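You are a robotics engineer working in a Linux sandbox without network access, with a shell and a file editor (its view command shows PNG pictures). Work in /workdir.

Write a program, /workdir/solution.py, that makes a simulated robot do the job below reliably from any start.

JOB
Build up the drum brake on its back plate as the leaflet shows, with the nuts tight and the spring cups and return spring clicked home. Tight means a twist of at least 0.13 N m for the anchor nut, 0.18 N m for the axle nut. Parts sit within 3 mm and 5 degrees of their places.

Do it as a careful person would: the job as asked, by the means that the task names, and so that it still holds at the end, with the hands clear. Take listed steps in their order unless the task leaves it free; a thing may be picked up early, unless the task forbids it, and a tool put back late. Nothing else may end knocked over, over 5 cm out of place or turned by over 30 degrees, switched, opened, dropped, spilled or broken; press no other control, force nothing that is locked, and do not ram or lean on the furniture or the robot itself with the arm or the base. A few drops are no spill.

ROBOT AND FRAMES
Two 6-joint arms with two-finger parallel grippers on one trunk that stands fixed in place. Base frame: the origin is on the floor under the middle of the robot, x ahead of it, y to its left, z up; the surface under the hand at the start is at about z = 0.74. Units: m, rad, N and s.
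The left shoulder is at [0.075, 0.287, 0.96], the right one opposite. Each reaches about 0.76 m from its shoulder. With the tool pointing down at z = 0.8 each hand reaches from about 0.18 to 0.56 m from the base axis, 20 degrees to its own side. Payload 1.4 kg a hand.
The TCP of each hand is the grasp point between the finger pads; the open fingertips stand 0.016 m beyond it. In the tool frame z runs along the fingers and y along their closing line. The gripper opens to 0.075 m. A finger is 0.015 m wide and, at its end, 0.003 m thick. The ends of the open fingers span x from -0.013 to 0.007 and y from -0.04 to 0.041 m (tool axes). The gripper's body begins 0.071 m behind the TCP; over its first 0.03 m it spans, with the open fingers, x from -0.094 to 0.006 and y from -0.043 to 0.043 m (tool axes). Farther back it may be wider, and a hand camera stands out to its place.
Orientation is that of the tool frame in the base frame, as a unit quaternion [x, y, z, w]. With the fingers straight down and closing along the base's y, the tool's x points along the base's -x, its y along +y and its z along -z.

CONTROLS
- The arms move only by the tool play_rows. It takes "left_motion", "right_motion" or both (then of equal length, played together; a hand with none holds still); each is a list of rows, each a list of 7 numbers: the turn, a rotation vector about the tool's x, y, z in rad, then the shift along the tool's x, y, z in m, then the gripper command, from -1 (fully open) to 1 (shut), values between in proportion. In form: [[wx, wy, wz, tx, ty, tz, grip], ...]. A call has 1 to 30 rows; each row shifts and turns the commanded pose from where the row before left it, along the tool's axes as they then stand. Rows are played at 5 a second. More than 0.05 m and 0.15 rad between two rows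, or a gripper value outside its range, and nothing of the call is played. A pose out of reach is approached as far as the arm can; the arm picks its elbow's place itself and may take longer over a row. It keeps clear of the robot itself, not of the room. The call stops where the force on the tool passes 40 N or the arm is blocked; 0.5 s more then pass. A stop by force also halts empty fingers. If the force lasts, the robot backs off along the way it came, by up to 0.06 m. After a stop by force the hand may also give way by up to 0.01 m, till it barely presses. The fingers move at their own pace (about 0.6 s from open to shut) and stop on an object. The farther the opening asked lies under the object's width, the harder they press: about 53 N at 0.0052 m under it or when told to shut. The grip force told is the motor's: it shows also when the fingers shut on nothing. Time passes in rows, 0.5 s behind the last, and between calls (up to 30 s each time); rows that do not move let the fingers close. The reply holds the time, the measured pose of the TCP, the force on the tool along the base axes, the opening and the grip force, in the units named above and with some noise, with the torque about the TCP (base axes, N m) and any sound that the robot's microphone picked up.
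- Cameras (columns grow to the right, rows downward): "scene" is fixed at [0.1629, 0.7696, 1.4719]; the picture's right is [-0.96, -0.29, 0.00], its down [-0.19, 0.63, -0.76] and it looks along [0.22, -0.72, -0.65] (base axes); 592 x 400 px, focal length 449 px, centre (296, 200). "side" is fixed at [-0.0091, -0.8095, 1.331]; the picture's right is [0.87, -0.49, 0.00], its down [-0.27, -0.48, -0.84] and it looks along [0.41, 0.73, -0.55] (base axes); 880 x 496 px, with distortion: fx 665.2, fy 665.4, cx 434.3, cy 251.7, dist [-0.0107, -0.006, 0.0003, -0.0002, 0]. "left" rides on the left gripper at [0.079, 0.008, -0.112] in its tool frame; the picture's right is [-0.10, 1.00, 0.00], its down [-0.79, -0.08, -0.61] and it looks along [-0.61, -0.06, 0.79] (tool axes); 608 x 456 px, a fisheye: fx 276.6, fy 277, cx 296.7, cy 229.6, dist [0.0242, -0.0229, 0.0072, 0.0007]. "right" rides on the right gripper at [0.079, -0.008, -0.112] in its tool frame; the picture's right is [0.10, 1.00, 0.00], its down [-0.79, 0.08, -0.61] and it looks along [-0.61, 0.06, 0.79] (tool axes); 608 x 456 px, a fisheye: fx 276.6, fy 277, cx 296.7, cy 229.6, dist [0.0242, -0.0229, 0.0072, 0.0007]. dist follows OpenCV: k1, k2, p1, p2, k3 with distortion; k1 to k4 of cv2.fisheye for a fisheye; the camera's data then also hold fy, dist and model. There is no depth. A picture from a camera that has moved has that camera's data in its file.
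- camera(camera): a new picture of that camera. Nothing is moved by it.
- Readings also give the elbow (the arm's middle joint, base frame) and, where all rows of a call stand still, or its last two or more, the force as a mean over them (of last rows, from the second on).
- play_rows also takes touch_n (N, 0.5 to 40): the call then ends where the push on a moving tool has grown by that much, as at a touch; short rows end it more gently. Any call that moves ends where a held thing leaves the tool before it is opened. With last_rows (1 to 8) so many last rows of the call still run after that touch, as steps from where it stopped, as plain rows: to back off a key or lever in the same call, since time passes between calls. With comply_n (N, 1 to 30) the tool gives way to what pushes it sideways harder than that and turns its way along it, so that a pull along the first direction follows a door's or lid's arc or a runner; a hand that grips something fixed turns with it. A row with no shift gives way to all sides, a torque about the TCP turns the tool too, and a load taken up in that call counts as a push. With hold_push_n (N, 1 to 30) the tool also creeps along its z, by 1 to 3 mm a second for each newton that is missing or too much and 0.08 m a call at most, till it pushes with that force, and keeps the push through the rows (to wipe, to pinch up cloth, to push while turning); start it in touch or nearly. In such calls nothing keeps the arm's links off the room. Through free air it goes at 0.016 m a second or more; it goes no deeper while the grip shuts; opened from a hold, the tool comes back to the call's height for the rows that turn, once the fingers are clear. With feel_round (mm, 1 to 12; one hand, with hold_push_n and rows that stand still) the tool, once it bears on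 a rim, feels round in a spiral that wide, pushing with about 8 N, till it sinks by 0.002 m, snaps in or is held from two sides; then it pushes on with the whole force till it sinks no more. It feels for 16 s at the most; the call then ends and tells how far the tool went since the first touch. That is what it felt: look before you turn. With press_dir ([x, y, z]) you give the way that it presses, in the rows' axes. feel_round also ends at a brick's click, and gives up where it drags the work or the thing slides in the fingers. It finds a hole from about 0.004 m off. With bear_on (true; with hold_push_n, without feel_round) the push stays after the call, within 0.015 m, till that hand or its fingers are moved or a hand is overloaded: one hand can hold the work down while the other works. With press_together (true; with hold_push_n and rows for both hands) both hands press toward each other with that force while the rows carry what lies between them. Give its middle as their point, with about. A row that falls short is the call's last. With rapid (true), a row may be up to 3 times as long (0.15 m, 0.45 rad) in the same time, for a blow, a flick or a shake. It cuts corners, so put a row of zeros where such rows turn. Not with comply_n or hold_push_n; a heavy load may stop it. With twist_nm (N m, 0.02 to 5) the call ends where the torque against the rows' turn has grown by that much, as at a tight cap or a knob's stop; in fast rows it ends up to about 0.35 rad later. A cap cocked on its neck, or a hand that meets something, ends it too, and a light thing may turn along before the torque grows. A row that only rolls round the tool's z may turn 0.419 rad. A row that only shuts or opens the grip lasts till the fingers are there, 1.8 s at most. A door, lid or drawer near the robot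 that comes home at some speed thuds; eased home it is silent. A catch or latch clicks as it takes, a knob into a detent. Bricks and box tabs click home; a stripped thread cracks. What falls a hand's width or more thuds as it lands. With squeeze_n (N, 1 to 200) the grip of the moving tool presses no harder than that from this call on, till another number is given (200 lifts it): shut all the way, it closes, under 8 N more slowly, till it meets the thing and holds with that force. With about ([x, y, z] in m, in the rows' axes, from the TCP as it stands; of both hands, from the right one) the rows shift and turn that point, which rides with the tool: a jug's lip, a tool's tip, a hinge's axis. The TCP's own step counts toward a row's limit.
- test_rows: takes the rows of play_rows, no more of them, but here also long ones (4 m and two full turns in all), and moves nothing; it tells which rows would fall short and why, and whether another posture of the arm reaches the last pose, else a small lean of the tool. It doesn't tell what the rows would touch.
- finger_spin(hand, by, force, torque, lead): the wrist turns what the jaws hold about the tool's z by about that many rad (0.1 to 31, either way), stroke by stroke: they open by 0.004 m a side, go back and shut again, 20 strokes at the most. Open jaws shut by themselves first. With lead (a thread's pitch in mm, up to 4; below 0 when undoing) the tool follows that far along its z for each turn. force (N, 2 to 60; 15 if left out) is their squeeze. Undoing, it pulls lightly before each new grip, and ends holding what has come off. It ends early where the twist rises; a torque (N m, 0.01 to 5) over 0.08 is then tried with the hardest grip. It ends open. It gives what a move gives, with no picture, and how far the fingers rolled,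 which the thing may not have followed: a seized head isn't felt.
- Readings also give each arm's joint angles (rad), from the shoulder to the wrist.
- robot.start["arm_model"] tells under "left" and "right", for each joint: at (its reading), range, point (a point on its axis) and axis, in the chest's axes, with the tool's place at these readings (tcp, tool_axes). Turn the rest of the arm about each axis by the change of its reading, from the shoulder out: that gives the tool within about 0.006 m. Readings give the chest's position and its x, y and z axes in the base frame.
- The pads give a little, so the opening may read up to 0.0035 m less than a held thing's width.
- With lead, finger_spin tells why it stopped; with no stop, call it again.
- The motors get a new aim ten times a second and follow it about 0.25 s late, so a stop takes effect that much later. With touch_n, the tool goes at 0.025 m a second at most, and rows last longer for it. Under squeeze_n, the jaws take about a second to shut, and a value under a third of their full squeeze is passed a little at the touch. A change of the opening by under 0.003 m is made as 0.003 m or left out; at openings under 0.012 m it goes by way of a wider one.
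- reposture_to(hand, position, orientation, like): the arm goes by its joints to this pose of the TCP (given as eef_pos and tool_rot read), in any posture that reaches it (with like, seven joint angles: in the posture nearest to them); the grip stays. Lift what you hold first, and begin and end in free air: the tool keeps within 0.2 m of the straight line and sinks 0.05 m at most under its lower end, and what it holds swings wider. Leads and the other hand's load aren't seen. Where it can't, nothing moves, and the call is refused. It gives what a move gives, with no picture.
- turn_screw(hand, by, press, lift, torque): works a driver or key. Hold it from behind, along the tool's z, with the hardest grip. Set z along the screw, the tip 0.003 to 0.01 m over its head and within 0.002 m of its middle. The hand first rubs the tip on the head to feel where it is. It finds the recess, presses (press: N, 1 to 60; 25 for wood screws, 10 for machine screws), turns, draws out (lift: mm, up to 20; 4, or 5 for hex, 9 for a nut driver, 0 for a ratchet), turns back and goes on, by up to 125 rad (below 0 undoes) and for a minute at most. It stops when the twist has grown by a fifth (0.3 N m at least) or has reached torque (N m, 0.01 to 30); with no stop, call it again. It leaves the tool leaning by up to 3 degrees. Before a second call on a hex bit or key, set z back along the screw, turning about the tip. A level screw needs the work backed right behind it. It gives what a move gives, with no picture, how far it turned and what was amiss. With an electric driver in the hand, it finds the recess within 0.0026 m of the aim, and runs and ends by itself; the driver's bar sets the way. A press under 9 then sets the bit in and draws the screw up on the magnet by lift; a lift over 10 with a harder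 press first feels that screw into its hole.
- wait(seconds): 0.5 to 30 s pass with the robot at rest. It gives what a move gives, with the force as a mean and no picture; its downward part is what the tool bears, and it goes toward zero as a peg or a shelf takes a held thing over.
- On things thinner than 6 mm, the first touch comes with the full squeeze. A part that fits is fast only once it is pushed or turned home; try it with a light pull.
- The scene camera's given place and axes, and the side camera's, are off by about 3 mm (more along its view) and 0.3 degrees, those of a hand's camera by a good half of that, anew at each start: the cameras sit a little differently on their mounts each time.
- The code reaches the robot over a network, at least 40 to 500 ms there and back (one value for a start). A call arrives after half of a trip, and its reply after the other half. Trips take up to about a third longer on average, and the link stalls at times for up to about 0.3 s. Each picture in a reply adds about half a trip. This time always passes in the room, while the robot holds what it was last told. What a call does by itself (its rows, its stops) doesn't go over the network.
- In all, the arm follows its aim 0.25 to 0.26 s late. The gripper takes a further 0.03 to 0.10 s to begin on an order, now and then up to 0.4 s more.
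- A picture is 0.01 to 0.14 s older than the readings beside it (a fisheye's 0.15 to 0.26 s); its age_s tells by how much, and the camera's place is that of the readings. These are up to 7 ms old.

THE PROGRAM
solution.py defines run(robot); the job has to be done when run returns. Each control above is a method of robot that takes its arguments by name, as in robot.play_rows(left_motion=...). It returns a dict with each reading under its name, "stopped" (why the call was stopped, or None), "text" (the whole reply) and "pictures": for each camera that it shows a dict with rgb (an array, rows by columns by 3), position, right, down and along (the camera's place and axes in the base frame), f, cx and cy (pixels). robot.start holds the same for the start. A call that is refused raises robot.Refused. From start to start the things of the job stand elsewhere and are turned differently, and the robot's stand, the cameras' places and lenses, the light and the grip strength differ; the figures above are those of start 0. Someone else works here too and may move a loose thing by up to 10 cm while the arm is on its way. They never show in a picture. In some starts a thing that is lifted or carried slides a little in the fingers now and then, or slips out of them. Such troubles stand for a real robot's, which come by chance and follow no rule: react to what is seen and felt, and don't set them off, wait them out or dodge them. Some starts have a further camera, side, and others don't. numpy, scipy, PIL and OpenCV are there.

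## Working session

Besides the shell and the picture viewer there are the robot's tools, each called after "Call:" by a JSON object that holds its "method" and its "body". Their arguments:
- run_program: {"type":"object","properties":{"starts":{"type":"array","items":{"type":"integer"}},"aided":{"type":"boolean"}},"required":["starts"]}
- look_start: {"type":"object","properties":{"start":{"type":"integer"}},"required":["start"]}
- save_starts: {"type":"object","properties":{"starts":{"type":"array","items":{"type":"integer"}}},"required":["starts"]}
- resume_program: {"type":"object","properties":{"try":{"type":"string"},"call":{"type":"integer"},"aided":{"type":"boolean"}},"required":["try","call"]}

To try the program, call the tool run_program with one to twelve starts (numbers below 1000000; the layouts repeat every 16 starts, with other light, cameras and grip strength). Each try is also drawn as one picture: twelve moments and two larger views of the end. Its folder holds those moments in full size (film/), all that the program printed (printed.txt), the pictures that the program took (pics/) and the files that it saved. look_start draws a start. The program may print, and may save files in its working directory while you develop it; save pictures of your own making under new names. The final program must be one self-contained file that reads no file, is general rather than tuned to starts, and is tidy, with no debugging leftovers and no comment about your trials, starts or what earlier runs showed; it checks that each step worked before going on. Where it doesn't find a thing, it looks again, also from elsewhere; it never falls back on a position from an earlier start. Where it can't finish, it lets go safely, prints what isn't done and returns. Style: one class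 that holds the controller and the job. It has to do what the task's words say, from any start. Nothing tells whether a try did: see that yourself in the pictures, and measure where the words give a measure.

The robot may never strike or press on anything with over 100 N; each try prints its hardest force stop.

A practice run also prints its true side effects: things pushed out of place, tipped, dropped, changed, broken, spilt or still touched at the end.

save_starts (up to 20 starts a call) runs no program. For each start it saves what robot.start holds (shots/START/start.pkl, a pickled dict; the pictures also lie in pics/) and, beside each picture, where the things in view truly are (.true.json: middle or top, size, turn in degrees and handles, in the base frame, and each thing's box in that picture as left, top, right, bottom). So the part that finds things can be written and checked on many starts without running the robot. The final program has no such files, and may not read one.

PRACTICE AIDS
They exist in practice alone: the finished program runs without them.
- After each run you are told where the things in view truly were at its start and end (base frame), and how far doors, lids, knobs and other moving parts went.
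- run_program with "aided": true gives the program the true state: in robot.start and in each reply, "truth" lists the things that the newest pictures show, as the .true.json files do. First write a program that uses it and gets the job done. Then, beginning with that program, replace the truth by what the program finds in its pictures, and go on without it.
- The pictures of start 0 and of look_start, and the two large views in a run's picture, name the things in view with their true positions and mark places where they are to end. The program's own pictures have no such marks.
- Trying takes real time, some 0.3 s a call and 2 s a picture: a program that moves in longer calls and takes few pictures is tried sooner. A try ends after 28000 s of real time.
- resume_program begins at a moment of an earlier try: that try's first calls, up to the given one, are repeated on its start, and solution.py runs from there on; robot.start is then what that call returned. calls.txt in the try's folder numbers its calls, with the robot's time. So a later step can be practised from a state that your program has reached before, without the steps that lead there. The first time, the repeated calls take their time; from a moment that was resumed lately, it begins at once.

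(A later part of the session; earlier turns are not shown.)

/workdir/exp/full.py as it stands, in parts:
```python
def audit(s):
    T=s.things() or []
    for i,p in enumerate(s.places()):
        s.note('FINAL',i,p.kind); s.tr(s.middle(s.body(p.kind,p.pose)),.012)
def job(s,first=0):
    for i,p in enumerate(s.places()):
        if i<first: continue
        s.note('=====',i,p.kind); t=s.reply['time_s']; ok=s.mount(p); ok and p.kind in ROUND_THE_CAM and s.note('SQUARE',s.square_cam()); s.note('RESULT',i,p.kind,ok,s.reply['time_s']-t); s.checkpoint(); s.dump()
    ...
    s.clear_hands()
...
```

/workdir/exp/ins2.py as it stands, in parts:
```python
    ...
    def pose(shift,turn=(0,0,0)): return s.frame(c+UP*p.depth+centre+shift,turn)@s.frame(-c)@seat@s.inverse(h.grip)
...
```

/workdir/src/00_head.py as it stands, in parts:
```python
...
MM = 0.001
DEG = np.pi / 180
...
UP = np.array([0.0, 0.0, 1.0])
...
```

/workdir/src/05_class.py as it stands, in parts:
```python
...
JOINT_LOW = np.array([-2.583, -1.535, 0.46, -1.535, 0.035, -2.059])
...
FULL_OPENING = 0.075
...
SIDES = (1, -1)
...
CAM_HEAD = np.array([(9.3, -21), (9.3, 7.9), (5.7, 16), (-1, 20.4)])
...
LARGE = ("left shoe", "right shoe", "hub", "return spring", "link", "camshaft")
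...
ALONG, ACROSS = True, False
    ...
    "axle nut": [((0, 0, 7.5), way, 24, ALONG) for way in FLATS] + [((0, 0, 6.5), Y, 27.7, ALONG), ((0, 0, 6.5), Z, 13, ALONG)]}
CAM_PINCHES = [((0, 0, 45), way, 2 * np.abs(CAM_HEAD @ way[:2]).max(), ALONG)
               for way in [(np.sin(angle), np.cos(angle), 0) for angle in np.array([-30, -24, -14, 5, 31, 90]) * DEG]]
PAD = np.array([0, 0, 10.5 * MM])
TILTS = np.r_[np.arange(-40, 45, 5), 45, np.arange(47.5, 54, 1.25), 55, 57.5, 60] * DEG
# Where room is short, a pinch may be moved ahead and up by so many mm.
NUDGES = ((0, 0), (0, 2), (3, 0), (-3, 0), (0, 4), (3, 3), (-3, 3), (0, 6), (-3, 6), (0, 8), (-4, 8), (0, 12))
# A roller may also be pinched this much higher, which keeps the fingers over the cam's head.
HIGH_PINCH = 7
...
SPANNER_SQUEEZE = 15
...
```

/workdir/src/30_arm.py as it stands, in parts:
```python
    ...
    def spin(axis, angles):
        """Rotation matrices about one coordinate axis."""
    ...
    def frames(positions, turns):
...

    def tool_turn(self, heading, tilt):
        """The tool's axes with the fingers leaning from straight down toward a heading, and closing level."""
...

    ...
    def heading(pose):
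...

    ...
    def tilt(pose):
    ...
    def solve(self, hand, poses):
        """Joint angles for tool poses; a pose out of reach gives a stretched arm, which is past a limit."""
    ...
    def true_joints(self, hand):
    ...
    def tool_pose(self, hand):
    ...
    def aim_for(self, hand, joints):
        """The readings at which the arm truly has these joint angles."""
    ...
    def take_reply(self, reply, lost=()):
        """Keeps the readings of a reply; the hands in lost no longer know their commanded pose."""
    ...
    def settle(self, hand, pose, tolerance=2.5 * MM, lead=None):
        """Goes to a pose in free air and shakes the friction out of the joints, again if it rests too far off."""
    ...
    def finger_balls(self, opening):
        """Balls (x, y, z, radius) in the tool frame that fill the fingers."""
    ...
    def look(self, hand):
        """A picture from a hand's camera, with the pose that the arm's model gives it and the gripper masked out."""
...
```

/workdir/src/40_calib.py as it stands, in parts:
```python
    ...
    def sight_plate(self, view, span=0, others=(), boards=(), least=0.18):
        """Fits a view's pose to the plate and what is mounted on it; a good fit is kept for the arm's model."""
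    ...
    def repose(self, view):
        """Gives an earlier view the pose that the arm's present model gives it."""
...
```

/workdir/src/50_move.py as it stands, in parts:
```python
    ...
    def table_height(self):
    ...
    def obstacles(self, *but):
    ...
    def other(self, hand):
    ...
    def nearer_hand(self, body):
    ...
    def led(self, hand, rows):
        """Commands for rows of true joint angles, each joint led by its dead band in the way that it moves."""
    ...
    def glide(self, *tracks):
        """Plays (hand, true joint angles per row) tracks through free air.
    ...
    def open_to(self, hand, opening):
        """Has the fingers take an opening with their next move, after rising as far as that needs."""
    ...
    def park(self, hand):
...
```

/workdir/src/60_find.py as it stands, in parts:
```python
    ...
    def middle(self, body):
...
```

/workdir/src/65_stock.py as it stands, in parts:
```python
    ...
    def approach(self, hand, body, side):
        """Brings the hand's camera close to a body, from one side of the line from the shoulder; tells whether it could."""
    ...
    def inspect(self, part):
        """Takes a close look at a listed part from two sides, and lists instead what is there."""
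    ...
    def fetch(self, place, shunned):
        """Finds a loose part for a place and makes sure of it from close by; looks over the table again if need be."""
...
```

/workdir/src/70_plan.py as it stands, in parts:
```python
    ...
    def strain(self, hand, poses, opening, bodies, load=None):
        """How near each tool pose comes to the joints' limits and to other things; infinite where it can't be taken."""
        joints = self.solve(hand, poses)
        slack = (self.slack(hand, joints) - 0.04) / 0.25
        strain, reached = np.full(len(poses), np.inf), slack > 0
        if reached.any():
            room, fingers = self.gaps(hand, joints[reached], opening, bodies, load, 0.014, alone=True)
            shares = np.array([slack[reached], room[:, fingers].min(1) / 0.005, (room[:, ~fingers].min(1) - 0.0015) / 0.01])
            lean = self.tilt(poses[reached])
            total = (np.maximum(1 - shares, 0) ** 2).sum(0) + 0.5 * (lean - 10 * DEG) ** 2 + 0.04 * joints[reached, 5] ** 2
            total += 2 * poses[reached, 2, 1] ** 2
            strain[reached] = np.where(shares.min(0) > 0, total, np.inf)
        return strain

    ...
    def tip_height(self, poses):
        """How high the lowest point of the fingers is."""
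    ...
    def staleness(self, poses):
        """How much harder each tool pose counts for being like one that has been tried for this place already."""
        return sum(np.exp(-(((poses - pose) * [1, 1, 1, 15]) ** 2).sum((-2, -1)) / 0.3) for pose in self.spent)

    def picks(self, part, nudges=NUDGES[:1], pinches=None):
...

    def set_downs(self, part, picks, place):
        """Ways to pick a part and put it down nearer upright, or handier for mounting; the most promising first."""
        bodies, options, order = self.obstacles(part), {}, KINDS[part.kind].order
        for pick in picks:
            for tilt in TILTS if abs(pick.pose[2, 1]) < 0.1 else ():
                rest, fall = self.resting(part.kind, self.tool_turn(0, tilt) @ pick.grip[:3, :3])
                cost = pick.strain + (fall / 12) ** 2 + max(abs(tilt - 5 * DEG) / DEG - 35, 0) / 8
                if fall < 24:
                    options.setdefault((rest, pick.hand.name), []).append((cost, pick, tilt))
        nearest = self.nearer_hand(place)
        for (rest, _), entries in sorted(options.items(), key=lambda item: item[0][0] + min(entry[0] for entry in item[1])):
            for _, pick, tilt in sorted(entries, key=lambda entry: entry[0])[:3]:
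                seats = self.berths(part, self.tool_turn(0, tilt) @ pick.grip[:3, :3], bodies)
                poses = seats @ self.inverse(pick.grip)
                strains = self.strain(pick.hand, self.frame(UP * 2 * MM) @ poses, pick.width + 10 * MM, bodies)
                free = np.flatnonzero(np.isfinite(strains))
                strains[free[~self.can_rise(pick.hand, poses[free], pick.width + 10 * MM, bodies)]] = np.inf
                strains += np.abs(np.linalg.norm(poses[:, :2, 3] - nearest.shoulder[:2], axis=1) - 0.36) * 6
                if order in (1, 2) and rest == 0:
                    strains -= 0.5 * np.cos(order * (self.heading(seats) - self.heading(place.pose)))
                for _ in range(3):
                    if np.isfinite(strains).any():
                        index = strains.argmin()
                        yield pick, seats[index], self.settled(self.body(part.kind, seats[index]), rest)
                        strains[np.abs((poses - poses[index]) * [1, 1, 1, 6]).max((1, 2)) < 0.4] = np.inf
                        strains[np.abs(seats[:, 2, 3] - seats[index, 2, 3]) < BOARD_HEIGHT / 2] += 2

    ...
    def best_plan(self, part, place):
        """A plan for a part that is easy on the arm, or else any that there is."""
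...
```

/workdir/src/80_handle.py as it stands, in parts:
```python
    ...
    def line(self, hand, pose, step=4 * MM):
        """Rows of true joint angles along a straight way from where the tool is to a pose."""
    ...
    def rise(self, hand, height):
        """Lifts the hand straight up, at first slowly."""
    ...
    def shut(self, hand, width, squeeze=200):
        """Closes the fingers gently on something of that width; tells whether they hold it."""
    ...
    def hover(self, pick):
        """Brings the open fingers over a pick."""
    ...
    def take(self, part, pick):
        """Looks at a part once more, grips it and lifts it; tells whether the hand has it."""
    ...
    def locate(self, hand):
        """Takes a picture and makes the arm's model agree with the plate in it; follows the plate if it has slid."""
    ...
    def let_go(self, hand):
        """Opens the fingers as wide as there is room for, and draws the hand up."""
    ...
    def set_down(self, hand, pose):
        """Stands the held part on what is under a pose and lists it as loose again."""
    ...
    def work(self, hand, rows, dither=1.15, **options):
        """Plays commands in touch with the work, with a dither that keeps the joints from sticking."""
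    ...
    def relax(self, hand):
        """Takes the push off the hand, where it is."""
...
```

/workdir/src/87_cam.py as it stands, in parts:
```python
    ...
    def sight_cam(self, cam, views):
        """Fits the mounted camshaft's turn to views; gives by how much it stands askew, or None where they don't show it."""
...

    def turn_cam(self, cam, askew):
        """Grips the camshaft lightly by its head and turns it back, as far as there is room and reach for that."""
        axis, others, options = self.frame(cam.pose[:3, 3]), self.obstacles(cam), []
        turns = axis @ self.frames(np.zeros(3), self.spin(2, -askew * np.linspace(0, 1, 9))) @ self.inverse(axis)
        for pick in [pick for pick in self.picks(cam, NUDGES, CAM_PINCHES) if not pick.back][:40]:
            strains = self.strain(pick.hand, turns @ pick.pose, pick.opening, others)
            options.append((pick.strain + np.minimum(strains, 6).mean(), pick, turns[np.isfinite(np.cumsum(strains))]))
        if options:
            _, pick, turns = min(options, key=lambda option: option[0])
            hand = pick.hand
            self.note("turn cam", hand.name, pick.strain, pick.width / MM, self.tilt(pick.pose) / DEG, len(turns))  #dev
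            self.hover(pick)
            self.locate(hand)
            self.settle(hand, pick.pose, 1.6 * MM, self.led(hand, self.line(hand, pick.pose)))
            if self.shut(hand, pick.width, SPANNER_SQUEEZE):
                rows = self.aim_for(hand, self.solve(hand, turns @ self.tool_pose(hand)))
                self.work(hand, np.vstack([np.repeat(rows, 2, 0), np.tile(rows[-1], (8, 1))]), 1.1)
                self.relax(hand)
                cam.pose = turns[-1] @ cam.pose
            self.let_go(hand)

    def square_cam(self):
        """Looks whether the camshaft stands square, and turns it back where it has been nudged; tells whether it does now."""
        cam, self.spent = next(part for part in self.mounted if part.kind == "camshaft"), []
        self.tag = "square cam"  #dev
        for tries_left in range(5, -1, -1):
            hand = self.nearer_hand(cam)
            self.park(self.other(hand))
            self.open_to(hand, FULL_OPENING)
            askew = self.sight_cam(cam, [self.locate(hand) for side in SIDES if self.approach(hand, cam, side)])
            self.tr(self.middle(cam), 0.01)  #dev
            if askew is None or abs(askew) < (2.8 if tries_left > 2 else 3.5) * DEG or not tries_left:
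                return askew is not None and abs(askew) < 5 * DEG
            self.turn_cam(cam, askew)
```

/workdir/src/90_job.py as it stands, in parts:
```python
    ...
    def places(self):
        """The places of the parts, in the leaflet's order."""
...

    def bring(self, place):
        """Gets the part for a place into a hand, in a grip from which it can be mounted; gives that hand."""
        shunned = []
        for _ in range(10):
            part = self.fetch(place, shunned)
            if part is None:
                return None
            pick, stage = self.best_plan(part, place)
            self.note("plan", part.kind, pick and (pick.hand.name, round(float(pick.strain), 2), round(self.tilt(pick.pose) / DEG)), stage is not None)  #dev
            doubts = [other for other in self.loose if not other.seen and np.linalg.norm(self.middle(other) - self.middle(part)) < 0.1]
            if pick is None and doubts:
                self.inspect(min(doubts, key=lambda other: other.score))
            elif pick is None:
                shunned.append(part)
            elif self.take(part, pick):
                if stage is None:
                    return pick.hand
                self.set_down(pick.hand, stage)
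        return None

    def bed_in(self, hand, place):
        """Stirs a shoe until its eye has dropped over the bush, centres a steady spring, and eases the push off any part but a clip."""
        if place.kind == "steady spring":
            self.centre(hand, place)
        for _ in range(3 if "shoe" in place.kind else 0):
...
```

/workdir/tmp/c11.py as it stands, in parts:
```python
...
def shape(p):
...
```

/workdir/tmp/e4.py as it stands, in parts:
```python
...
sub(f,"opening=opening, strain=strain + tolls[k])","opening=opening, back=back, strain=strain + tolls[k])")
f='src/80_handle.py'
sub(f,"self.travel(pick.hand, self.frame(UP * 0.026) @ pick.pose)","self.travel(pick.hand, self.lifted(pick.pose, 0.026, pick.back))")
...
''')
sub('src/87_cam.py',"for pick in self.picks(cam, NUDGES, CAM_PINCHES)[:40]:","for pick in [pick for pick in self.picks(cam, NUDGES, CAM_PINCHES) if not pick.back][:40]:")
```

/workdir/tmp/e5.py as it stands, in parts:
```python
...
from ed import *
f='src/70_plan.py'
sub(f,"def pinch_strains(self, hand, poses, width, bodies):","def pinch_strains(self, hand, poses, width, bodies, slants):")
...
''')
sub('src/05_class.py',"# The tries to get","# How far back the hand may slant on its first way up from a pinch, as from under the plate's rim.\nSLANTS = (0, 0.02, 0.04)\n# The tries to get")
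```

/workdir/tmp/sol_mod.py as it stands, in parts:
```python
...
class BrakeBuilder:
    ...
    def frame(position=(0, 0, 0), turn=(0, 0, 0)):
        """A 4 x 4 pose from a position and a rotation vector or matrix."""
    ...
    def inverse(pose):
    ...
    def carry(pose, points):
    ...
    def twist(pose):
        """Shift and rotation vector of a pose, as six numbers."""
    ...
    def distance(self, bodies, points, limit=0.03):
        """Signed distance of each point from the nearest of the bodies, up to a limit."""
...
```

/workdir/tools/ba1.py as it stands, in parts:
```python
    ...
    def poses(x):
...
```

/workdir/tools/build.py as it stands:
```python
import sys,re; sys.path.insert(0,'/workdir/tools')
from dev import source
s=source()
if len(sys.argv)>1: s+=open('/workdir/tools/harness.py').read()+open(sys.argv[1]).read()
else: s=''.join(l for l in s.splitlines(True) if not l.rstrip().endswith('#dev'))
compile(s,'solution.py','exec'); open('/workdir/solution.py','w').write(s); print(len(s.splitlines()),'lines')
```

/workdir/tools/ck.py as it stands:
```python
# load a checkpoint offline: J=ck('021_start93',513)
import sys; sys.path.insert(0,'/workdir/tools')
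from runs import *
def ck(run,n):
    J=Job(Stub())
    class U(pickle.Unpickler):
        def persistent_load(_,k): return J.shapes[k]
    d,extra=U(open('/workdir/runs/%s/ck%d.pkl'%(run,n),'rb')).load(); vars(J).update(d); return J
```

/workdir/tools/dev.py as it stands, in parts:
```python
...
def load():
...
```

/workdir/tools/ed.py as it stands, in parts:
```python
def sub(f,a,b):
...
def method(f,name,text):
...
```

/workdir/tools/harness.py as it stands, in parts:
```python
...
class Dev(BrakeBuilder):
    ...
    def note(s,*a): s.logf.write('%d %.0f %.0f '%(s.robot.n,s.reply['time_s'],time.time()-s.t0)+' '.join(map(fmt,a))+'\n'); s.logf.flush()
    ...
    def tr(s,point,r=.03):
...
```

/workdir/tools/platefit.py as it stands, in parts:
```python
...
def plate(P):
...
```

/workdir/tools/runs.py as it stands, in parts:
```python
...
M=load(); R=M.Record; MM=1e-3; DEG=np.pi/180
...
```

```bash
cd /workdir; for f in runs/02[1-6]_start*/log.txt; do grep -E " (turn cam|cam [0-9.]+ )|shut (left|right) (33.9|45.|40.5|18.6)" $f | cut -d' ' -f4- | awk -v f=$(echo $f | cut -d/ -f2) '/^cam/{ if (t) {print f, "from", a, t, "|", s, "->", $4; t=""}; a=$4 } /^turn/{t=$3" "$4" "$5" "$6" "$7; s=""} /^shut/{s=$4}'; done; cat > tmp/fin.py <<'E'
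import pickle,numpy as np,sys,glob
np.set_printoptions(precision=1,suppress=True,linewidth=200)
for d in sorted(glob.glob('runs/%s_start*'%sys.argv[1])):
    st=pickle.load(open(d+'/state.pkl','rb')); t=st['kept'][-1]['truth']; t=t['things'] if isinstance(t,dict) else t
    P=st['plate']; print(d[-8:],*[(x['name'][-8:],((np.array(x['centre'])-P[:3,3])@P[:3,:3]*1e3)) for x in t if 'roller' in x['name'] or 'camsh' in x['name'] or 'axle nut' in x['name'] or 'return' in x['name']])
E
python tmp/fin.py 026 | sed 's/array//g'
```

```text
021_start82 from 5.02 right 0.0237 30.7 20 9 |  -> -0.672
021_start82 from 2.24 right 0.18 37.9 25 9 |  -> 15.8
021_start82 from 15.8 left 0.363 45.9 30 9 | 45.7 -> -0.891
021_start83 from 2.26 right 0.0425 37.9 20 9 |  -> 16.7
021_start83 from 16.7 left 0.1 44.9 35 9 |  -> 2.21
021_start83 from 2.21 right 0.224 44.9 -15 9 |  -> 1.32
021_start84 from 12.8 right 1.24 30.7 52.5 4 |  -> 34.7
021_start88 from -4.02 right 0.0551 37.9 25 9 |  -> 10.5
021_start88 from 10.5 right 0.334 40.5 40 9 | 0 -> 9.91
021_start88 from 9.91 right 0.148 33.1 25 9 |  -> 0.838
021_start91 from 6.42 left 0.076 45.9 30 9 | 45.8 -> -1.99
021_start91 from -2.55 left 0.0852 45.9 30 9 | 45.8 -> 0.325
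021_start92 from 2.32 right 0.0289 33.1 20 9 |  -> 2.55
021_start92 from 2.55 left 0.0969 44.9 35 9 |  -> -1.45
021_start92 from -3.13 right 0.037 37.9 20 9 |  -> 12.8
021_start92 from 12.8 left 0.144 44.9 40 9 |  -> -0.355
021_start92 from 18.2 right 0.0472 33.1 20 9 |  -> 0.983
021_start93 from 2.92 right 0.247 33.1 47.5 9 |  -> 0.681
021_start94 from 2.49 right 0.37 37.9 57.5 9 |  -> 15.4
021_start94 from 15.4 right 1.32 33.1 55 9 |  -> 4.1
021_start94 from 4.1 left 0.415 45.9 55 9 | 46 -> 0.605
021_start94 from -4.55 right 0.363 37.9 52.5 9 |  -> 38.3
021_start94 from 38.3 left 1.51 40.5 57.5 4 | 40.7 -> 24.2
021_start94 from 24.2 right 1.73 30.7 50 6 |  -> 36.8
021_start94 from 36.8 left 2.24 40.5 57.5 4 | 40.3 -> 26
021_start94 from 26 right 2.55 30.7 52.5 6 |  -> 39.2
021_start94 from 32.7 right 0.823 30.7 60 6 |  -> 31.4
021_start94 from 31.4 right 1.7 30.7 60 6 |  -> 32.1
021_start94 from 32.1 left 0.854 40.5 60 4 | 40.3 -> 32.5
021_start94 from 32.5 right 2.79 30.7 60 6 |  -> 31.4
021_start94 from 31.4 left 1.77 40.5 60 4 | 40.3 -> 33.3
021_start95 from -2.45 left 0.0232 44.9 20 9 |  -> -1.44
021_start95 from -6.63 left 0.0429 44.9 20 9 |  -> -53.6
021_start95 from -53.6 right 1.07 44.9 45 8 |  -> -34.9
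021_start95 from -34.9 left 0.272 44.9 30 9 |  -> 0.488
021_start95 from 3.89 right 0.319 33.1 30 9 |  -> 1.91
026_start100 from -3.57 right 2.24 33.9 53.8 9 | 33.3 -> 35.3
026_start101 from -6.26 right 0.0708 33.9 30 9 | 33 -> 2.03
026_start105 from 15.2 right 0.209 33.9 45 9 | 23.4 -> 36.9
026_start105 from 36.9 left 0.974 40.5 50 8 | 40.6 -> 4.69
026_start105 from 4.69 left 0.646 45.7 30 9 | 45.5 -> 0.475
026_start106 from -4.4 right 0.666 33.9 40 9 | 32.8 -> 3.21
026_start106 from 3.21 right 1.05 33.9 47.5 9 | 33 -> 3.41
026_start106 from 3.41 right 1.62 33.9 60 9 | 32.8 -> 6.71
026_start106 from 6.71 left 1.07 45.9 60 8 | 45.6 -> 0.175
026_start109 from -9.64 right 0.696 33.9 45 9 | 33.1 -> 2.33
026_start109 from 6.68 right 0.286 33.9 51.2 9 | 33.1 -> 2.98
026_start109 from 2.98 left 0.641 45.9 60 9 | 45.6 -> -1.01
026_start110 from 3.11 right 0.239 33.9 45 9 | 33 -> 3.52
026_start110 from 3.52 left 0.392 45.9 57.5 9 | 45.4 -> -0.196
026_start110 from -6.42 left 0.351 45.7 57.5 9 | 45.4 -> -3.79
026_start110 from -3.79 right 0.661 33.9 47.5 9 | 33.2 -> 28.2
026_start110 from 28.2 left 1.67 40.5 60 3 | 40.1 -> 22.2
026_start110 from 22.2 left 3.56 45.3 60 9 | 44.7 -> 7.53
026_start110 from 7.53 right 0.686 33.9 48.8 9 | 33 -> 4.25
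026_start110 from 4.25 left 0.437 45.9 55 9 | 45.6 -> -0.103
026_start97 from -4.39 right 0.0651 40.5 25 9 | 40.2 -> 0.583
start100 ('m roller', ([ 80. , -23.4,  24.8])) ('m roller', ([80.9, 22.6, 24.8])) ('camshaft', ([80.9,  0.6,  8.8]))
start101 ('m roller', ([81.6, 21.1, 25.4])) ('m roller', ([ 81.7, -23.9,  25.4])) ('camshaft', ([82.6,  1.1,  9.4]))
start102 ('m roller', ([79.9, 23.2, 25. ])) ('m roller', ([ 83. , -21.8,  25. ])) ('camshaft', ([82. ,  1.2,  9. ]))
start103 ('m roller', ([81.1, 22.5, 24.6])) ('m roller', ([ 80.2, -21.5,  24.6])) ('camshaft', ([81.1,  1.5,  8.6]))
start104 ('m roller', ([-41.6, -28.3,  10.1])) ('m roller', ([104.9,  35.9,   6.1])) ('camshaft', ([81.2,  0.7,  9.1]))
start105 ('m roller', ([81.4, 24. , 25.7])) ('m roller', ([ 82.5, -24. ,  25.7])) ('camshaft', ([80.5, -0. ,  9.7]))
start106 ('m roller', ([ 81.2, -22.8,  25. ])) ('m roller', ([81.2, 22.2, 25. ])) ('camshaft', ([81.2,  0.2,  9. ]))
start108 ('m roller', ([125.1, 148.7, -41.3])) ('m roller', ([81.1, 21.7, 24.7])) ('camshaft', ([183.2, -62.3, -42.3]))
start109 ('m roller', ([188.6, 324.4, -44.4])) ('m roller', ([80.7, 23.4, 24.6])) ('camshaft', ([80.8,  1.4,  8.6]))
start110 ('m roller', ([ 80.8, -24.5,  23.4])) ('m roller', ([80.9, 20.5, 23.4])) ('camshaft', ([79.8, -0.5,  7.4]))
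_start96 ('m roller', ([ 80.7, -22.2,  25.3])) ('m roller', ([80.7, 21.8, 25.3])) ('camshaft', ([81.7,  0.8,  9.3]))
_start97 ('m roller', ([ 80. , -19.2,  25.7])) ('m roller', ([80.9, 24.8, 25.7])) ('camshaft', ([82. ,  1.8,  9.7]))
```

```bash
cd /workdir; export OMP_NUM_THREADS=1 OPENBLAS_NUM_THREADS=1; rm -rf tmp/src_bak5; cp -r src tmp/src_bak5; cat tools/ed.py; cat > tmp/e1.py <<'E'
import sys; sys.path.insert(0,'/workdir/tools')
from ed import *
method('src/80_handle.py','locate','''    def locate(self, hand, patience=1):
        """Takes a picture and makes the arm's model agree with the plate in it; follows the plate if it has turned on its stand."""
        view = self.look(hand)
        held = [self.body(hand.held.kind, self.tool_pose(hand) @ hand.grip)] if hand.held else []
        sighting = self.sight_plate(view, 6, held) or self.sight_plate(view, 40, held, least=0.25)
        if sighting:
            self.repose(view)
            x, y, _, _, _, yaw = self.twist(self.inverse(self.plate.pose) @ view.pose @ self.inverse(sighting.camera))
            self.note("located", sighting.score, np.array([x / MM, y / MM, yaw / DEG]))  #dev
            if np.hypot(x, y) > 12 * MM and patience:
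                self.take_reply(self.robot.wait(seconds=1))
                return self.locate(hand, patience - 1)
            if np.hypot(x, y) < 6 * MM and abs(yaw) > 3 * DEG:
                self.note("PLATE TURNED")  #dev
                move = self.plate.pose @ self.frame(turn=UP * yaw) @ self.inverse(self.plate.pose)
                for body in (self.plate, self.site, *self.mounted):
                    body.pose = move @ body.pose
            view.pose = self.plate.pose @ sighting.camera
            hand.local = hand.local + self.solve(hand, view.pose @ self.inverse(hand.mount)) - self.true_joints(hand)
        return view
''')
sub('src/70_plan.py','''            total += 2 * poses[reached, 2, 1] ** 2
''','''            total += 2 * poses[reached, 2, 1] ** 2 + 1.5 * np.maximum(1 - (joints[reached, 2] - JOINT_LOW[2]) / 0.36, 0) ** 2
''')
sub('src/70_plan.py','''"""How near each tool pose comes to the joints' limits and to other things; infinite where it can't be taken."""''',
'''"""How near each tool pose comes to the joints' limits, a straight elbow and other things; infinite where it can't be taken."""''')
sub('src/70_plan.py','''        return sum(np.exp(-(((poses - pose) * [1, 1, 1, 15]) ** 2).sum((-2, -1)) / 0.3) for pose in self.spent)
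''','''        return 0.6 * sum(np.exp(-(((poses - pose) * [1, 1, 1, 15]) ** 2).sum((-2, -1)) / 0.3) for pose in self.spent) ** 1.5
''')
sub('src/70_plan.py','''    def set_downs(self, part, picks, place):''','''    def set_downs(self, part, picks, place, steepest=24):''')
sub('src/70_plan.py','''                if fall < 24:''','''                if fall < steepest:''')
open('src/70_plan.py','a').write('''
    def rough_plan(self, part, place):
        """A pinch from any side and a berth for a small part that leans or lies so far off that no proper pinch can be had."""
        points, ways = part.shape.balls[:, :3] / MM, self.spin(2, np.arange(0, np.pi, 15 * DEG))[:, :, 0] @ part.pose[:3, :3]
        pinches = [(part.shape.centre / MM, way, np.ptp(points @ way), ALONG) for way in ways]
        picks = [] if part.kind in LARGE else self.picks(part, NUDGES + NEAR_NUDGES, pinches)
        return next(self.set_downs(part, picks, place, 50), (None, None))[:2]
''')
sub('src/05_class.py','''# A roller may also be''','''NEAR_NUDGES = ((-6, 0), (-6, 3), (-8, 1), (-8, 4))
# A roller may also be''')
sub('src/05_class.py','''# Where room is short, a pinch may be moved ahead and up by so many mm.''','''# Where room is short, a pinch may be moved ahead and up by so many mm; where reach is, back to the part's near side.''')
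method('src/90_job.py','bring','''    def bring(self, place):
        """Gets the part for a place into a hand, in a grip from which it can be mounted; gives that hand."""
        shunned = []
        for _ in range(15):
            part = self.fetch(place, shunned)
            if part is None:
                return None
            pick, stage = self.best_plan(part, place)
            self.note("plan", part.kind, pick and (pick.hand.name, round(float(pick.strain), 2), round(self.tilt(pick.pose) / DEG)), stage is not None)  #dev
            doubts = [other for other in self.loose if not other.seen and np.linalg.norm(self.middle(other) - self.middle(part)) < 0.1]
            if pick is None and doubts:
                self.inspect(min(doubts, key=lambda other: other.score))
                continue
            if pick is None:
                pick, stage = self.rough_plan(part, place)
                self.note("rough plan", pick and (pick.hand.name, round(float(pick.strain), 2), round(self.tilt(pick.pose) / DEG)))  #dev
            if pick is None:
                shunned.append(part)
            elif self.take(part, pick):
                if stage is None:
                    return pick.hand
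                self.set_down(pick.hand, stage)
        return None
''')
E
python tmp/e1.py; python tools/build.py exp/full.py; cat > tmp/q9.py <<'E'
import sys,time; sys.path.insert(0,'/workdir/tools')
from ck import *
np.set_printoptions(precision=3,suppress=True,linewidth=200)
def show(J,part,k,stage,t):
    if k is None: print('  none',time.time()-t); return
    pad=J.carry(k.pose,M.PAD)
    print('  ',k.hand.name,'w %.1f tilt %.0f head %.0f strain %.2f'%(k.width/MM,J.tilt(k.pose)/DEG,J.heading(k.pose)/DEG,k.strain),'pad-mid',(pad-J.middle(part))/MM,'q',J.solve(k.hand,k.pose),stage is not None and stage[:3,3],'%.0fs'%(time.time()-t))
for run,n,i in (('026_start110',1447,18),('026_start109',692,7)):
    J=ck(run,n); J.spent=[]; p=list(J.places())[i]; J.site=p
    part=max([b for b in J.loose if b.kind==p.kind],key=lambda b:b.score); print(run,J.middle(part),part.shape.balls[:,3].mean(),np.ptp(part.shape.balls[:,:3],axis=0))
    t=time.time(); show(J,part,*J.best_plan(part,p),t)
    t=time.time(); show(J,part,*J.rough_plan(part,p),t)
    if i==7:
        for dx in (-4,-8,-12,4):
            b=J.body('roller',J.frame((dx*MM,0,0))@part.pose); L=J.loose; J.loose=[x for x in L if x is not part]
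            print(dx); t=time.time(); show(J,b,*J.best_plan(b,p),t); t=time.time(); show(J,b,*J.rough_plan(b,p),t); J.loose=L
        print(J.hands[0].model[:6]/DEG)
E
python tmp/q9.py
```

```text
def sub(f,a,b):
    f='/workdir/'+f; s=open(f).read(); assert s.count(a)>=1,(f,a); open(f,'w').write(s.replace(a,b))
def method(f,name,text):
    # replace a whole method (with decorator) by text
    import re
    f='/workdir/'+f; s=open(f).read(); m=re.search(r'(    @staticmethod\n)?    def %s\(.*?\n(?=\n    (?:def |@|# ---)|\n*\Z)'%name,s,re.S); assert m,name
    t=text.strip('\n'); open(f,'w').write(s[:m.start()]+t+'\n'+s[m.end():] if t else s[:m.start()]+s[m.end()+1:])
2749 lines
026_start110 [ 0.621 -0.236  0.755] 0.0 [0.024 0.028 0.013]
  none 0.10984516143798828
   right w 30.1 tilt 30 head 60 strain 1.63 pad-mid [0. 0. 8.] q [ 0.036  1.268  0.704  0.89   1.133 -0.945] [ 0.405 -0.436  0.759] 4s
026_start109 [0.748 0.299 0.747] 0.0 [0.021 0.021 0.014]
  none 0.13925695419311523
   left w 20.7 tilt 50 head -0 strain 5.12 pad-mid [-8.     0.     6.954] q [0.008 1.467 0.506 0.317 1.575 0.008] [ 0.404 -0.145  0.743] 2s
-4
   left w 20.7 tilt 51 head -0 strain 3.29 pad-mid [-3.008 -0.     8.944] q [0.008 1.431 0.588 0.251 1.575 0.007] [ 0.404 -0.145  0.743] 30s
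   left w 20.7 tilt 51 head -0 strain 3.29 pad-mid [-3.     0.     8.944] q [0.008 1.431 0.588 0.251 1.575 0.007] [ 0.404 -0.145  0.743] 2s
-8
   left w 20.7 tilt 50 head -0 strain 2.55 pad-mid [-3.008 -0.     5.954] q [0.008 1.432 0.583 0.276 1.575 0.008] [ 0.404 -0.145  0.743] 32s
   left w 20.7 tilt 50 head -0 strain 2.55 pad-mid [-3.     0.     5.954] q [0.008 1.432 0.583 0.276 1.575 0.008] [ 0.404 -0.145  0.743] 2s
-12
   left w 20.7 tilt 50 head -0 strain 2.02 pad-mid [-3.008 -0.     5.954] q [0.008 1.392 0.664 0.234 1.575 0.008] [ 0.404 -0.145  0.743] 32s
   left w 20.7 tilt 50 head -0 strain 2.02 pad-mid [-3.     0.     5.954] q [0.008 1.392 0.664 0.234 1.575 0.008] [ 0.404 -0.145  0.743] 2s
4
  none 0.1373586654663086
  none 0.5880701541900635
[-0.407  0.43  -1.476 -1.62  -1.724  1.815]
```

```bash
cd /workdir; export OMP_NUM_THREADS=1 OPENBLAS_NUM_THREADS=1; cat > tmp/q10.py <<'E'
import sys,time; sys.path.insert(0,'/workdir/tools')
from ck import *
np.set_printoptions(precision=1,suppress=True,linewidth=200)
J=ck('026_start110',1447); J.spent=[]; p=list(J.places())[18]; J.site=p
part=J.loose[0] if J.loose[0].kind=='axle nut' else [b for b in J.loose if b.kind=='axle nut'][0]
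pts=part.shape.balls[:,:3]/MM; W=J.carry(part.pose,pts*MM); mid=J.middle(part)
for a in np.arange(0,180,15):
    w=np.array([np.cos(a*DEG),np.sin(a*DEG),0]); way=w@part.pose[:3,:3]; s=pts@way
    hi,lo=W[s>s.max()-1],W[s<s.min()+1]
    print(a,'width %.1f'%np.ptp(s),'contacts z',np.array([hi[:,2].min(),hi[:,2].max(),lo[:,2].min(),lo[:,2].max()])/MM)
    for nud in (((0,0),),((0,2),),((0,4),),((0,6),)):
        P=J.picks(part,nud,[(part.shape.centre/MM,way,np.ptp(s),True)])
        if P: k=P[0]; print('     ',nud,len(P),'tilt %.0f head %.0f strain %.2f tip %.1f'%(J.tilt(k.pose)/DEG,J.heading(k.pose)/DEG,k.strain,J.tip_height(k.pose[None])[0]/MM),k.opening/MM)
print(J.boards[1].pose[:3,3]/MM, J.table_height())
E
python tmp/q10.py; grep -n "def floor_under" -A14 src/*.py | cut -d- -f3- ; grep -n "def distance" -A22 src/10_geom.py
```

```text
0 width 24.7 contacts z [745.5 764.3 744.9 763.7]
15 width 28.5 contacts z [755.4 757.5 751.7 753.9]
30 width 30.3 contacts z [755.4 756.7 752.6 753.9]
45 width 30.1 contacts z [754.9 756.7 752.6 754.3]
60 width 27.9 contacts z [751.3 756.7 752.6 758. ]
75 width 29.2 contacts z [751.3 752.6 756.6 758. ]
90 width 29.8 contacts z [751.3 751.7 757.5 758. ]
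105 width 28.5 contacts z [751.3 753.6 755.6 758. ]
120 width 28.8 contacts z [753.3 756.1 753.2 756. ]
135 width 30.5 contacts z [754.8 756.1 753.2 754.4]
150 width 30.1 contacts z [754.8 756.9 752.3 754.4]
      ((0, 6),) 8 tilt 49 head 60 strain 1.80 tip 753.3 42.0803944113485
165 width 27.6 contacts z [755.2 758.6 750.6 754. ]
      ((0, 2),) 5 tilt 49 head 75 strain 1.83 tip 749.3 45.620637338186974
      ((0, 4),) 5 tilt 49 head 75 strain 1.58 tip 751.3 45.620637338186974
      ((0, 6),) 8 tilt 50 head 75 strain 1.35 tip 753.3 45.620637338186974
[ 536.4 -369.7  754.6] 0.7426043375637646
src/60_find.py:265:    def floor_under(self, points, bodies, stands=0.0):
        """The height of the table, or of the bodies' broad level faces and their stands up to a height, under each point."""
        floor = np.full(points.shape[:-1], self.table_height())
        for body in bodies:
            for prism in body.shape.prisms:
                if prism.radius > 0.06 and prism.high - prism.low < 0.013 or prism.high < stands:
                    over = self.outline_distance(prism, self.carry(self.inverse(body.pose), points * [1, 1, 0] + UP * body.pose[2, 3])) < 0
                    floor[over] = np.maximum(floor[over], body.pose[2, 3] + prism.high)
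        return floor

    def silhouettes(self, view, bodies):
        """A mask of the bodies in a view, with a thin margin, but without the broad faces that things may lie on."""
        mask = np.zeros_like(view.free)
        for body in bodies:
            loose = any(body is other for other in self.loose)
104:    def distance(self, bodies, points, limit=0.03):
105-        """Signed distance of each point from the nearest of the bodies, up to a limit."""
106-        flat = points.reshape(-1, 3)
107-        nearest = np.full(len(flat), limit)
108-        for body in bodies:
109-            local = self.carry(self.inverse(body.pose), flat)
110-            close = np.flatnonzero(np.all((local > body.shape.low - limit) & (local < body.shape.high + limit), axis=1))
111-            if len(close):
112-                local = local[close]
113-                for ball in () if body.shape.prisms else body.shape.balls[::2]:
114-                    nearest[close] = np.minimum(nearest[close], np.linalg.norm(local - ball[:3], axis=1) - ball[3])
115-                for prism in body.shape.prisms:
116-                    across = self.outline_distance(prism, local)
117-                    along = np.maximum(prism.low - local[:, 2], local[:, 2] - prism.high)
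118-                    gap = np.hypot(np.maximum(across, 0), np.maximum(along, 0)) + np.minimum(np.maximum(across, along), 0)
119-                    nearest[close] = np.minimum(nearest[close], gap)
120-        return nearest.reshape(points.shape[:-1])
121-
122-    def hidden(self, bodies, points, eye):
123-        """Which points the bodies hide from the eye."""
124-        covered = np.zeros(len(points), bool)
125-        steps = np.array([0.04, 0.2, 0.35, 0.5, 0.65, 0.8, 0.96])
126-        for body in bodies:
```

```bash
cd /workdir; export OMP_NUM_THREADS=1 OPENBLAS_NUM_THREADS=1; cat > tmp/e2.py <<'E'
import sys; sys.path.insert(0,'/workdir/tools')
from ed import *
method('src/70_plan.py','rough_plan','''    def rough_plan(self, part, place):
        """A pinch from any side and a berth for a small part that leans or lies so far off that no proper pinch can be had."""
        points, ways = part.shape.balls[:, :3] / MM, self.spin(2, np.arange(0, 180, 7.5) * DEG)[:, :, 0] @ part.pose[:3, :3]
        pinches = [(part.shape.centre / MM, way, np.ptp(points @ way), ALONG) for way in ways]
        picks = [] if part.kind in LARGE else self.picks(part, NUDGES + NEAR_NUDGES, pinches)
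        for pick in picks:
            pick.strain += (pick.width + max(self.tip_height(pick.pose[None])[0] - self.middle(part)[2] + 3 * MM, 0)) / (3 * MM)
        return next(self.set_downs(part, picks, place, 50), (None, None))[:2]
''')
sub('src/05_class.py','''CAM_PINCHES = [((0, 0, 45), way, 2 * np.abs(CAM_HEAD @ way[:2]).max(), ALONG)
               for way in [(np.sin(angle), np.cos(angle), 0) for angle in np.array([-30, -24, -14, 5, 31, 90]) * DEG]]
''','''# The mounted camshaft is best turned by its long or flat sides; a pinch on its two facets may spin it.
CAM_PINCHES, CAM_FACETS = ([((0, 0, 45), way, 2 * np.abs(CAM_HEAD @ way[:2]).max(), ALONG)
                            for way in [(np.sin(angle), np.cos(angle), 0) for angle in np.multiply(angles, DEG)]]
                           for angles in ((-30, -24, -14, 5, 90), (31,)))
''')
method('src/87_cam.py','turn_cam','''    def cam_turns(self, cam, askew):
        """The ways to turn the camshaft back, as far as there is room and reach: the strain, the pick and the moves."""
        axis, others = self.frame(cam.pose[:3, 3]), self.obstacles(cam)
        turns = axis @ self.frames(np.zeros(3), self.spin(2, -askew * np.linspace(0, 1, 9))) @ self.inverse(axis)
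        for pinches, toll in ((CAM_PINCHES, 0), (CAM_FACETS, 4)):
            for pick in [pick for pick in self.picks(cam, NUDGES, pinches) if not pick.back][:40]:
                strains = self.strain(pick.hand, turns @ pick.pose, pick.opening, others)
                yield toll + pick.strain + np.minimum(strains, 6).mean(), pick, turns[np.isfinite(np.cumsum(strains))]

    def turn_cam(self, cam, pick, turns):
        """Grips the camshaft lightly by its head and turns it."""
        hand = pick.hand
        self.note("turn cam", hand.name, pick.strain, pick.width / MM, self.tilt(pick.pose) / DEG, len(turns))  #dev
        self.hover(pick)
        self.locate(hand)
        self.settle(hand, pick.pose, 1.6 * MM, self.led(hand, self.line(hand, pick.pose)))
        if self.shut(hand, pick.width, SPANNER_SQUEEZE):
            rows = self.aim_for(hand, self.solve(hand, turns @ self.tool_pose(hand)))
            self.work(hand, np.vstack([np.repeat(rows, 2, 0), np.tile(rows[-1], (8, 1))]), 1.1)
            self.relax(hand)
            cam.pose = turns[-1] @ cam.pose
        self.let_go(hand)
''')
method('src/87_cam.py','square_cam','''    def square_cam(self):
        """Looks whether the camshaft stands square, and turns it back where it has been nudged; tells whether it does now."""
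        cam, self.spent = next(part for part in self.mounted if part.kind == "camshaft"), []
        self.tag = "square cam"  #dev
        for tries_left in range(8, -1, -1):
            hand = self.nearer_hand(cam)
            self.park(self.other(hand))
            self.open_to(hand, FULL_OPENING)
            askew = self.sight_cam(cam, [self.locate(hand) for side in SIDES if self.approach(hand, cam, side)])
            self.tr(self.middle(cam), 0.01)  #dev
            if askew is None:
                continue
            ways = self.cam_turns(cam, askew) if abs(askew) > (2.8 if tries_left > 5 else 3.5) * DEG and tries_left else ()
            strain, pick, turns = min(ways, key=lambda way: way[0], default=(np.inf, None, None))
            if pick is None or strain > 4 and abs(askew) < 4.2 * DEG:
                return abs(askew) < 5 * DEG
            self.turn_cam(cam, pick, turns)
        return False
''')
E
python tmp/e2.py; python tools/build.py exp/full.py; sed -i 's/for dx in (-4,-8,-12,4)/for dx in ()/' tmp/q9.py; python tmp/q9.py; cat > tmp/q11.py <<'E'
import sys,time; sys.path.insert(0,'/workdir/tools')
from ck import *
np.set_printoptions(precision=2,suppress=True,linewidth=200)
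for run,n in (('026_start100',455),('026_start100',1382),('026_start110',685),('026_start110',1272),('026_start106',490),('026_start105',1066),('026_start104',438)):
    J=ck(run,n); J.spent=[]; cam=[b for b in J.mounted if b.kind=='camshaft'][0]; out=[]
    for a in (-30,-12,-5,5,12,30):
        cam.pose=J.frame(cam.pose[:3,3],M.UP*(J.heading(J.plate.pose)+(90+a)*DEG))
        s,k,t=min(J.cam_turns(cam,a*DEG),key=lambda w:w[0],default=(0,None,None))
        out.append('%d: '%a+('-' if k is None else '%s %.1f w%.0f t%.0f n%d'%(k.hand.name[0],s,k.width/MM,J.tilt(k.pose)/DEG,len(t))))
    print(run,n,' | '.join(out),flush=True)
E
python tmp/q11.py
```

```text
2760 lines
026_start110 [ 0.621 -0.236  0.755] 0.0 [0.024 0.028 0.013]
  none 0.11266851425170898
   right w 29.1 tilt 35 head 67 strain 11.26 pad-mid [1.148 2.772 3.   ] q [ 0.01   1.306  0.665  0.921  1.015 -1.091] [ 0.405 -0.416  0.758] 7s
026_start109 [0.748 0.299 0.747] 0.0 [0.021 0.021 0.014]
  none 0.15177631378173828
   left w 20.7 tilt 50 head -0 strain 12.88 pad-mid [-8.     0.     6.954] q [0.008 1.467 0.506 0.317 1.575 0.008] [ 0.404 -0.145  0.743] 2s
[-0.407  0.43  -1.476 -1.62  -1.724  1.815]
026_start100 455 -30: r 5.9 w40 t60 n4 | -12: r 9.0 w34 t51 n7 | -5: r 7.5 w34 t55 n9 | 5: r 6.2 w34 t60 n9 | 12: - | 30: -
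026_start100 1382 -30: r 5.9 w40 t60 n4 | -12: r 9.0 w34 t51 n7 | -5: r 7.5 w34 t55 n9 | 5: r 6.2 w34 t60 n9 | 12: - | 30: -
026_start110 685 -30: r 4.0 w40 t58 n7 | -12: l 1.1 w46 t60 n9 | -5: l 0.8 w46 t58 n9 | 5: l 1.0 w46 t58 n9 | 12: l 1.7 w45 t60 n8 | 30: l 5.0 w40 t60 n3
026_start110 1272 -30: r 4.0 w40 t58 n7 | -12: l 1.5 w46 t60 n9 | -5: l 1.0 w46 t58 n9 | 5: l 1.2 w46 t58 n9 | 12: l 2.1 w45 t60 n8 | 30: l 5.0 w40 t60 n3
026_start106 490 -30: r 3.6 w40 t50 n6 | -12: r 2.8 w40 t60 n6 | -5: l 2.6 w46 t60 n9 | 5: l 3.0 w46 t60 n8 | 12: l 3.6 w46 t60 n9 | 30: l 7.8 w40 t60 n1
026_start105 1066 -30: l 1.4 w46 t51 n9 | -12: l 0.8 w46 t35 n9 | -5: l 0.6 w46 t35 n9 | 5: l 0.5 w46 t35 n9 | 12: l 0.6 w46 t35 n9 | 30: l 1.7 w40 t49 n8
026_start104 438 -30: r 0.2 w40 t35 n9 | -12: r 0.3 w40 t35 n9 | -5: r 0.3 w40 t35 n9 | 5: r 0.5 w40 t45 n9 | 12: l 0.7 w45 t58 n9 | 30: r 1.8 w19 t25 n9
```

```bash
cd /workdir; export OMP_NUM_THREADS=1 OPENBLAS_NUM_THREADS=1; cat > tmp/e3.py <<'E'
import sys; sys.path.insert(0,'/workdir/tools')
from ed import *
sub('src/87_cam.py','''    def square_cam(self):''','''    def cam_pushes(self, cam, askew):
        """The ways to push the camshaft's near end round with the shut fingers: the strain, the tool's path and its lever."""
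        hand, others, tips = self.nearer_hand(cam), self.obstacles(cam), self.finger_balls(0)[:64]
        stages = [self.body(cam.kind, cam.pose @ self.frame(turn=-UP * askew * share)) for share in (0, 0.5, 1)]
        near = -stages[-1].pose[:3, 1] * np.sign(stages[-1].pose[0, 1])
        steps = np.arange(-45, 8, 0.25)[:, None] * MM * np.cross(near, UP) * np.sign(askew)
        headings = np.arctan2(*(cam.pose[:3, 3] - hand.shoulder)[1::-1]) + np.arange(-60, 61, 10) * DEG
        for heading, tilt, out in product(headings, TILTS[TILTS > 28 * DEG][::2], np.array([14, 18, 22]) * MM):
            turn = self.tool_turn(heading, tilt)
            path = self.frames(cam.pose[:3, 3] + near * out + steps - turn @ PAD, turn)
            path[:, 2, 3] += cam.pose[2, 3] + cam.shape.high[2] - 7 * MM - self.tip_height(path)
            if np.isfinite(self.strain(hand, path[140:141], 0, others)[0]):
                centres = tips[:, :3] @ turn.T + path[:, None, :3, 3]
                touches = [np.argmax((self.distance([stage], centres, 0.005) - tips[:, 3]).min(1) < 0) for stage in stages]
                lever, path = np.diff(touches).min() * 0.5 * MM / abs(askew), path[max(touches[0] - 24, 0):touches[-1] + 1]
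                if lever > 6 * MM:
                    yield self.strain(hand, path[::-6], 0, others).max() + (0.018 / lever) ** 2, path, lever

    def push_cam(self, cam, path, further):
        """Creeps along a path with the shut fingers, until the readings put them that much further than its end."""
        hand, way = self.nearer_hand(cam), (path[-1] - path[0])[:3, 3]
        way /= np.linalg.norm(way)
        self.hover(Record(hand=hand, pose=path[0], opening=0.0, back=0.0))
        self.locate(hand)
        self.settle(hand, path[0], 1.6 * MM, self.led(hand, self.line(hand, path[0])))
        for _ in range(14):
            pose = self.tool_pose(hand)
            left = (self.carry(path[-1], PAD) - self.carry(pose, PAD)) @ way + further
            self.note("push", left / MM, (self.carry(path[-1], PAD) - self.carry(pose, PAD)) / MM)  #dev
            if left < 0.4 * MM:
                break
            step = self.frame(way * max(0.6 * left, 0.7 * MM))
            self.glide((hand, self.line(hand, step @ pose, 0.7 * MM)))
        self.glide((hand, self.line(hand, self.frame(-way * 5 * MM) @ self.tool_pose(hand), MM)))
        self.rise(hand, 0.045)

    def square_cam(self):''')
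E
python tmp/e3.py; python tools/build.py exp/full.py; cat > tmp/q12.py <<'E'
import sys,time; sys.path.insert(0,'/workdir/tools')
from ck import *
np.set_printoptions(precision=1,suppress=True,linewidth=200)
for run,n in (('026_start100',307),('026_start100',455),('026_start100',1382),('026_start106',490)):
    J=ck(run,n); J.spent=[]; cam=[b for b in J.mounted if b.kind=='camshaft'][0]; print(run,n,len(J.finger_balls(0)),J.finger_balls(0)[63]/MM)
    for a in (-30,-12,-5,5,12,30):
        cam.pose=J.frame(cam.pose[:3,3],M.UP*(J.heading(J.plate.pose)+(90+a)*DEG)); t=time.time()
        W=list(J.cam_pushes(cam,a*DEG)); W=[w for w in W if np.isfinite(w[0])]
        if not W: print('  ',a,'-'); continue
        s,path,lever=min(W,key=lambda w:w[0])
        print('  ',a,len(W),'strain %.1f lever %.1f head %.0f tilt %.0f'%(s,lever/MM,J.heading(path[0])/DEG,J.tilt(path[0])/DEG),(J.carry(path[0],M.PAD)-cam.pose[:3,3])/MM,(J.carry(path[-1],M.PAD)-cam.pose[:3,3])/MM,'elbow %.2f'%J.solve(J.nearer_hand(cam),path[-1])[2],'%.1fs'%(time.time()-t),flush=True)
E
python tmp/q12.py
```

```text
2796 lines
026_start100 307 118 [-1.4 -3.  -7.   3. ]
   -30 -
   -12 2 strain 1.9 lever 16.7 head 70 tilt 60 [-21.9  16.8  50.2] [-22.    6.6  50.2] elbow 0.78 0.7s
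   -5 3 strain 2.9 lever 22.9 head 70 tilt 55 [-22.   14.3  50.3] [-22.    6.3  50.3] elbow 0.55 0.7s
   5 31 strain 1.3 lever 17.2 head 50 tilt 48 [-22.1 -23.4  50.4] [-22.  -15.7  50.4] elbow 0.91 1.0s
   12 30 strain 1.3 lever 19.1 head 60 tilt 60 [-18.1 -25.4  50.2] [-18.  -15.4  50.2] elbow 1.07 1.1s
   30 23 strain 1.8 lever 15.3 head 60 tilt 60 [-14.1 -30.7  50.2] [-14.  -15.5  50.2] elbow 1.03 1.0s
026_start100 455 118 [-1.4 -3.  -7.   3. ]
   -30 -
   -12 2 strain 1.9 lever 16.7 head 70 tilt 60 [-21.9  16.8  50.2] [-22.    6.6  50.2] elbow 0.78 0.8s
   -5 3 strain 2.9 lever 22.9 head 70 tilt 55 [-22.   14.3  50.3] [-22.    6.3  50.3] elbow 0.55 0.7s
   5 21 strain 1.3 lever 17.2 head 50 tilt 48 [-22.1 -23.4  50.4] [-22.  -15.7  50.4] elbow 0.91 1.0s
   12 20 strain 1.5 lever 19.1 head 70 tilt 60 [-18.1 -25.7  50.2] [-18.  -15.7  50.2] elbow 0.75 1.1s
   30 13 strain 1.8 lever 15.3 head 70 tilt 60 [-22.1 -44.9  50.2] [-22.  -15.4  50.2] elbow 0.80 1.0s
026_start100 1382 118 [-1.4 -3.  -7.   3. ]
   -30 -
   -12 2 strain 1.9 lever 16.7 head 70 tilt 60 [-21.9  16.8  50.2] [-22.    6.6  50.2] elbow 0.78 0.9s
   -5 3 strain 2.9 lever 22.9 head 70 tilt 55 [-22.   14.3  50.3] [-22.    6.3  50.3] elbow 0.55 0.9s
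   5 21 strain 1.3 lever 17.2 head 50 tilt 48 [-22.1 -23.4  50.4] [-22.  -15.7  50.4] elbow 0.91 1.2s
   12 20 strain 1.5 lever 19.1 head 70 tilt 60 [-18.1 -25.7  50.2] [-18.  -15.7  50.2] elbow 0.75 1.1s
   30 13 strain 1.8 lever 15.3 head 70 tilt 60 [-22.1 -44.9  50.2] [-22.  -15.4  50.2] elbow 0.80 1.1s
026_start106 490 118 [-1.4 -3.  -7.   3. ]
   -30 19 strain 2.6 lever 13.4 head 71 tilt 50 [-22.   19.8  50.3] [-22.    5.3  50.3] elbow 1.00 1.4s
   -12 25 strain 1.4 lever 19.1 head 71 tilt 52 [-22.   16.3  50.3] [-22.    6.   50.3] elbow 1.06 1.4s
   -5 20 strain 1.0 lever 22.9 head 71 tilt 52 [-22.   14.   50.3] [-22.    6.   50.3] elbow 1.06 1.4s
   5 74 strain 1.0 lever 22.9 head 81 tilt 55 [-22.  -23.2  50.3] [-22.  -15.2  50.3] elbow 0.80 2.0s
   12 60 strain 1.2 lever 19.1 head 71 tilt 48 [-18.  -26.   50.4] [-18.  -16.   50.4] elbow 0.92 2.0s
   30 39 strain 1.6 lever 15.3 head 71 tilt 48 [-22.  -45.   50.4] [-22.  -15.7  50.4] elbow 0.96 2.1s
```

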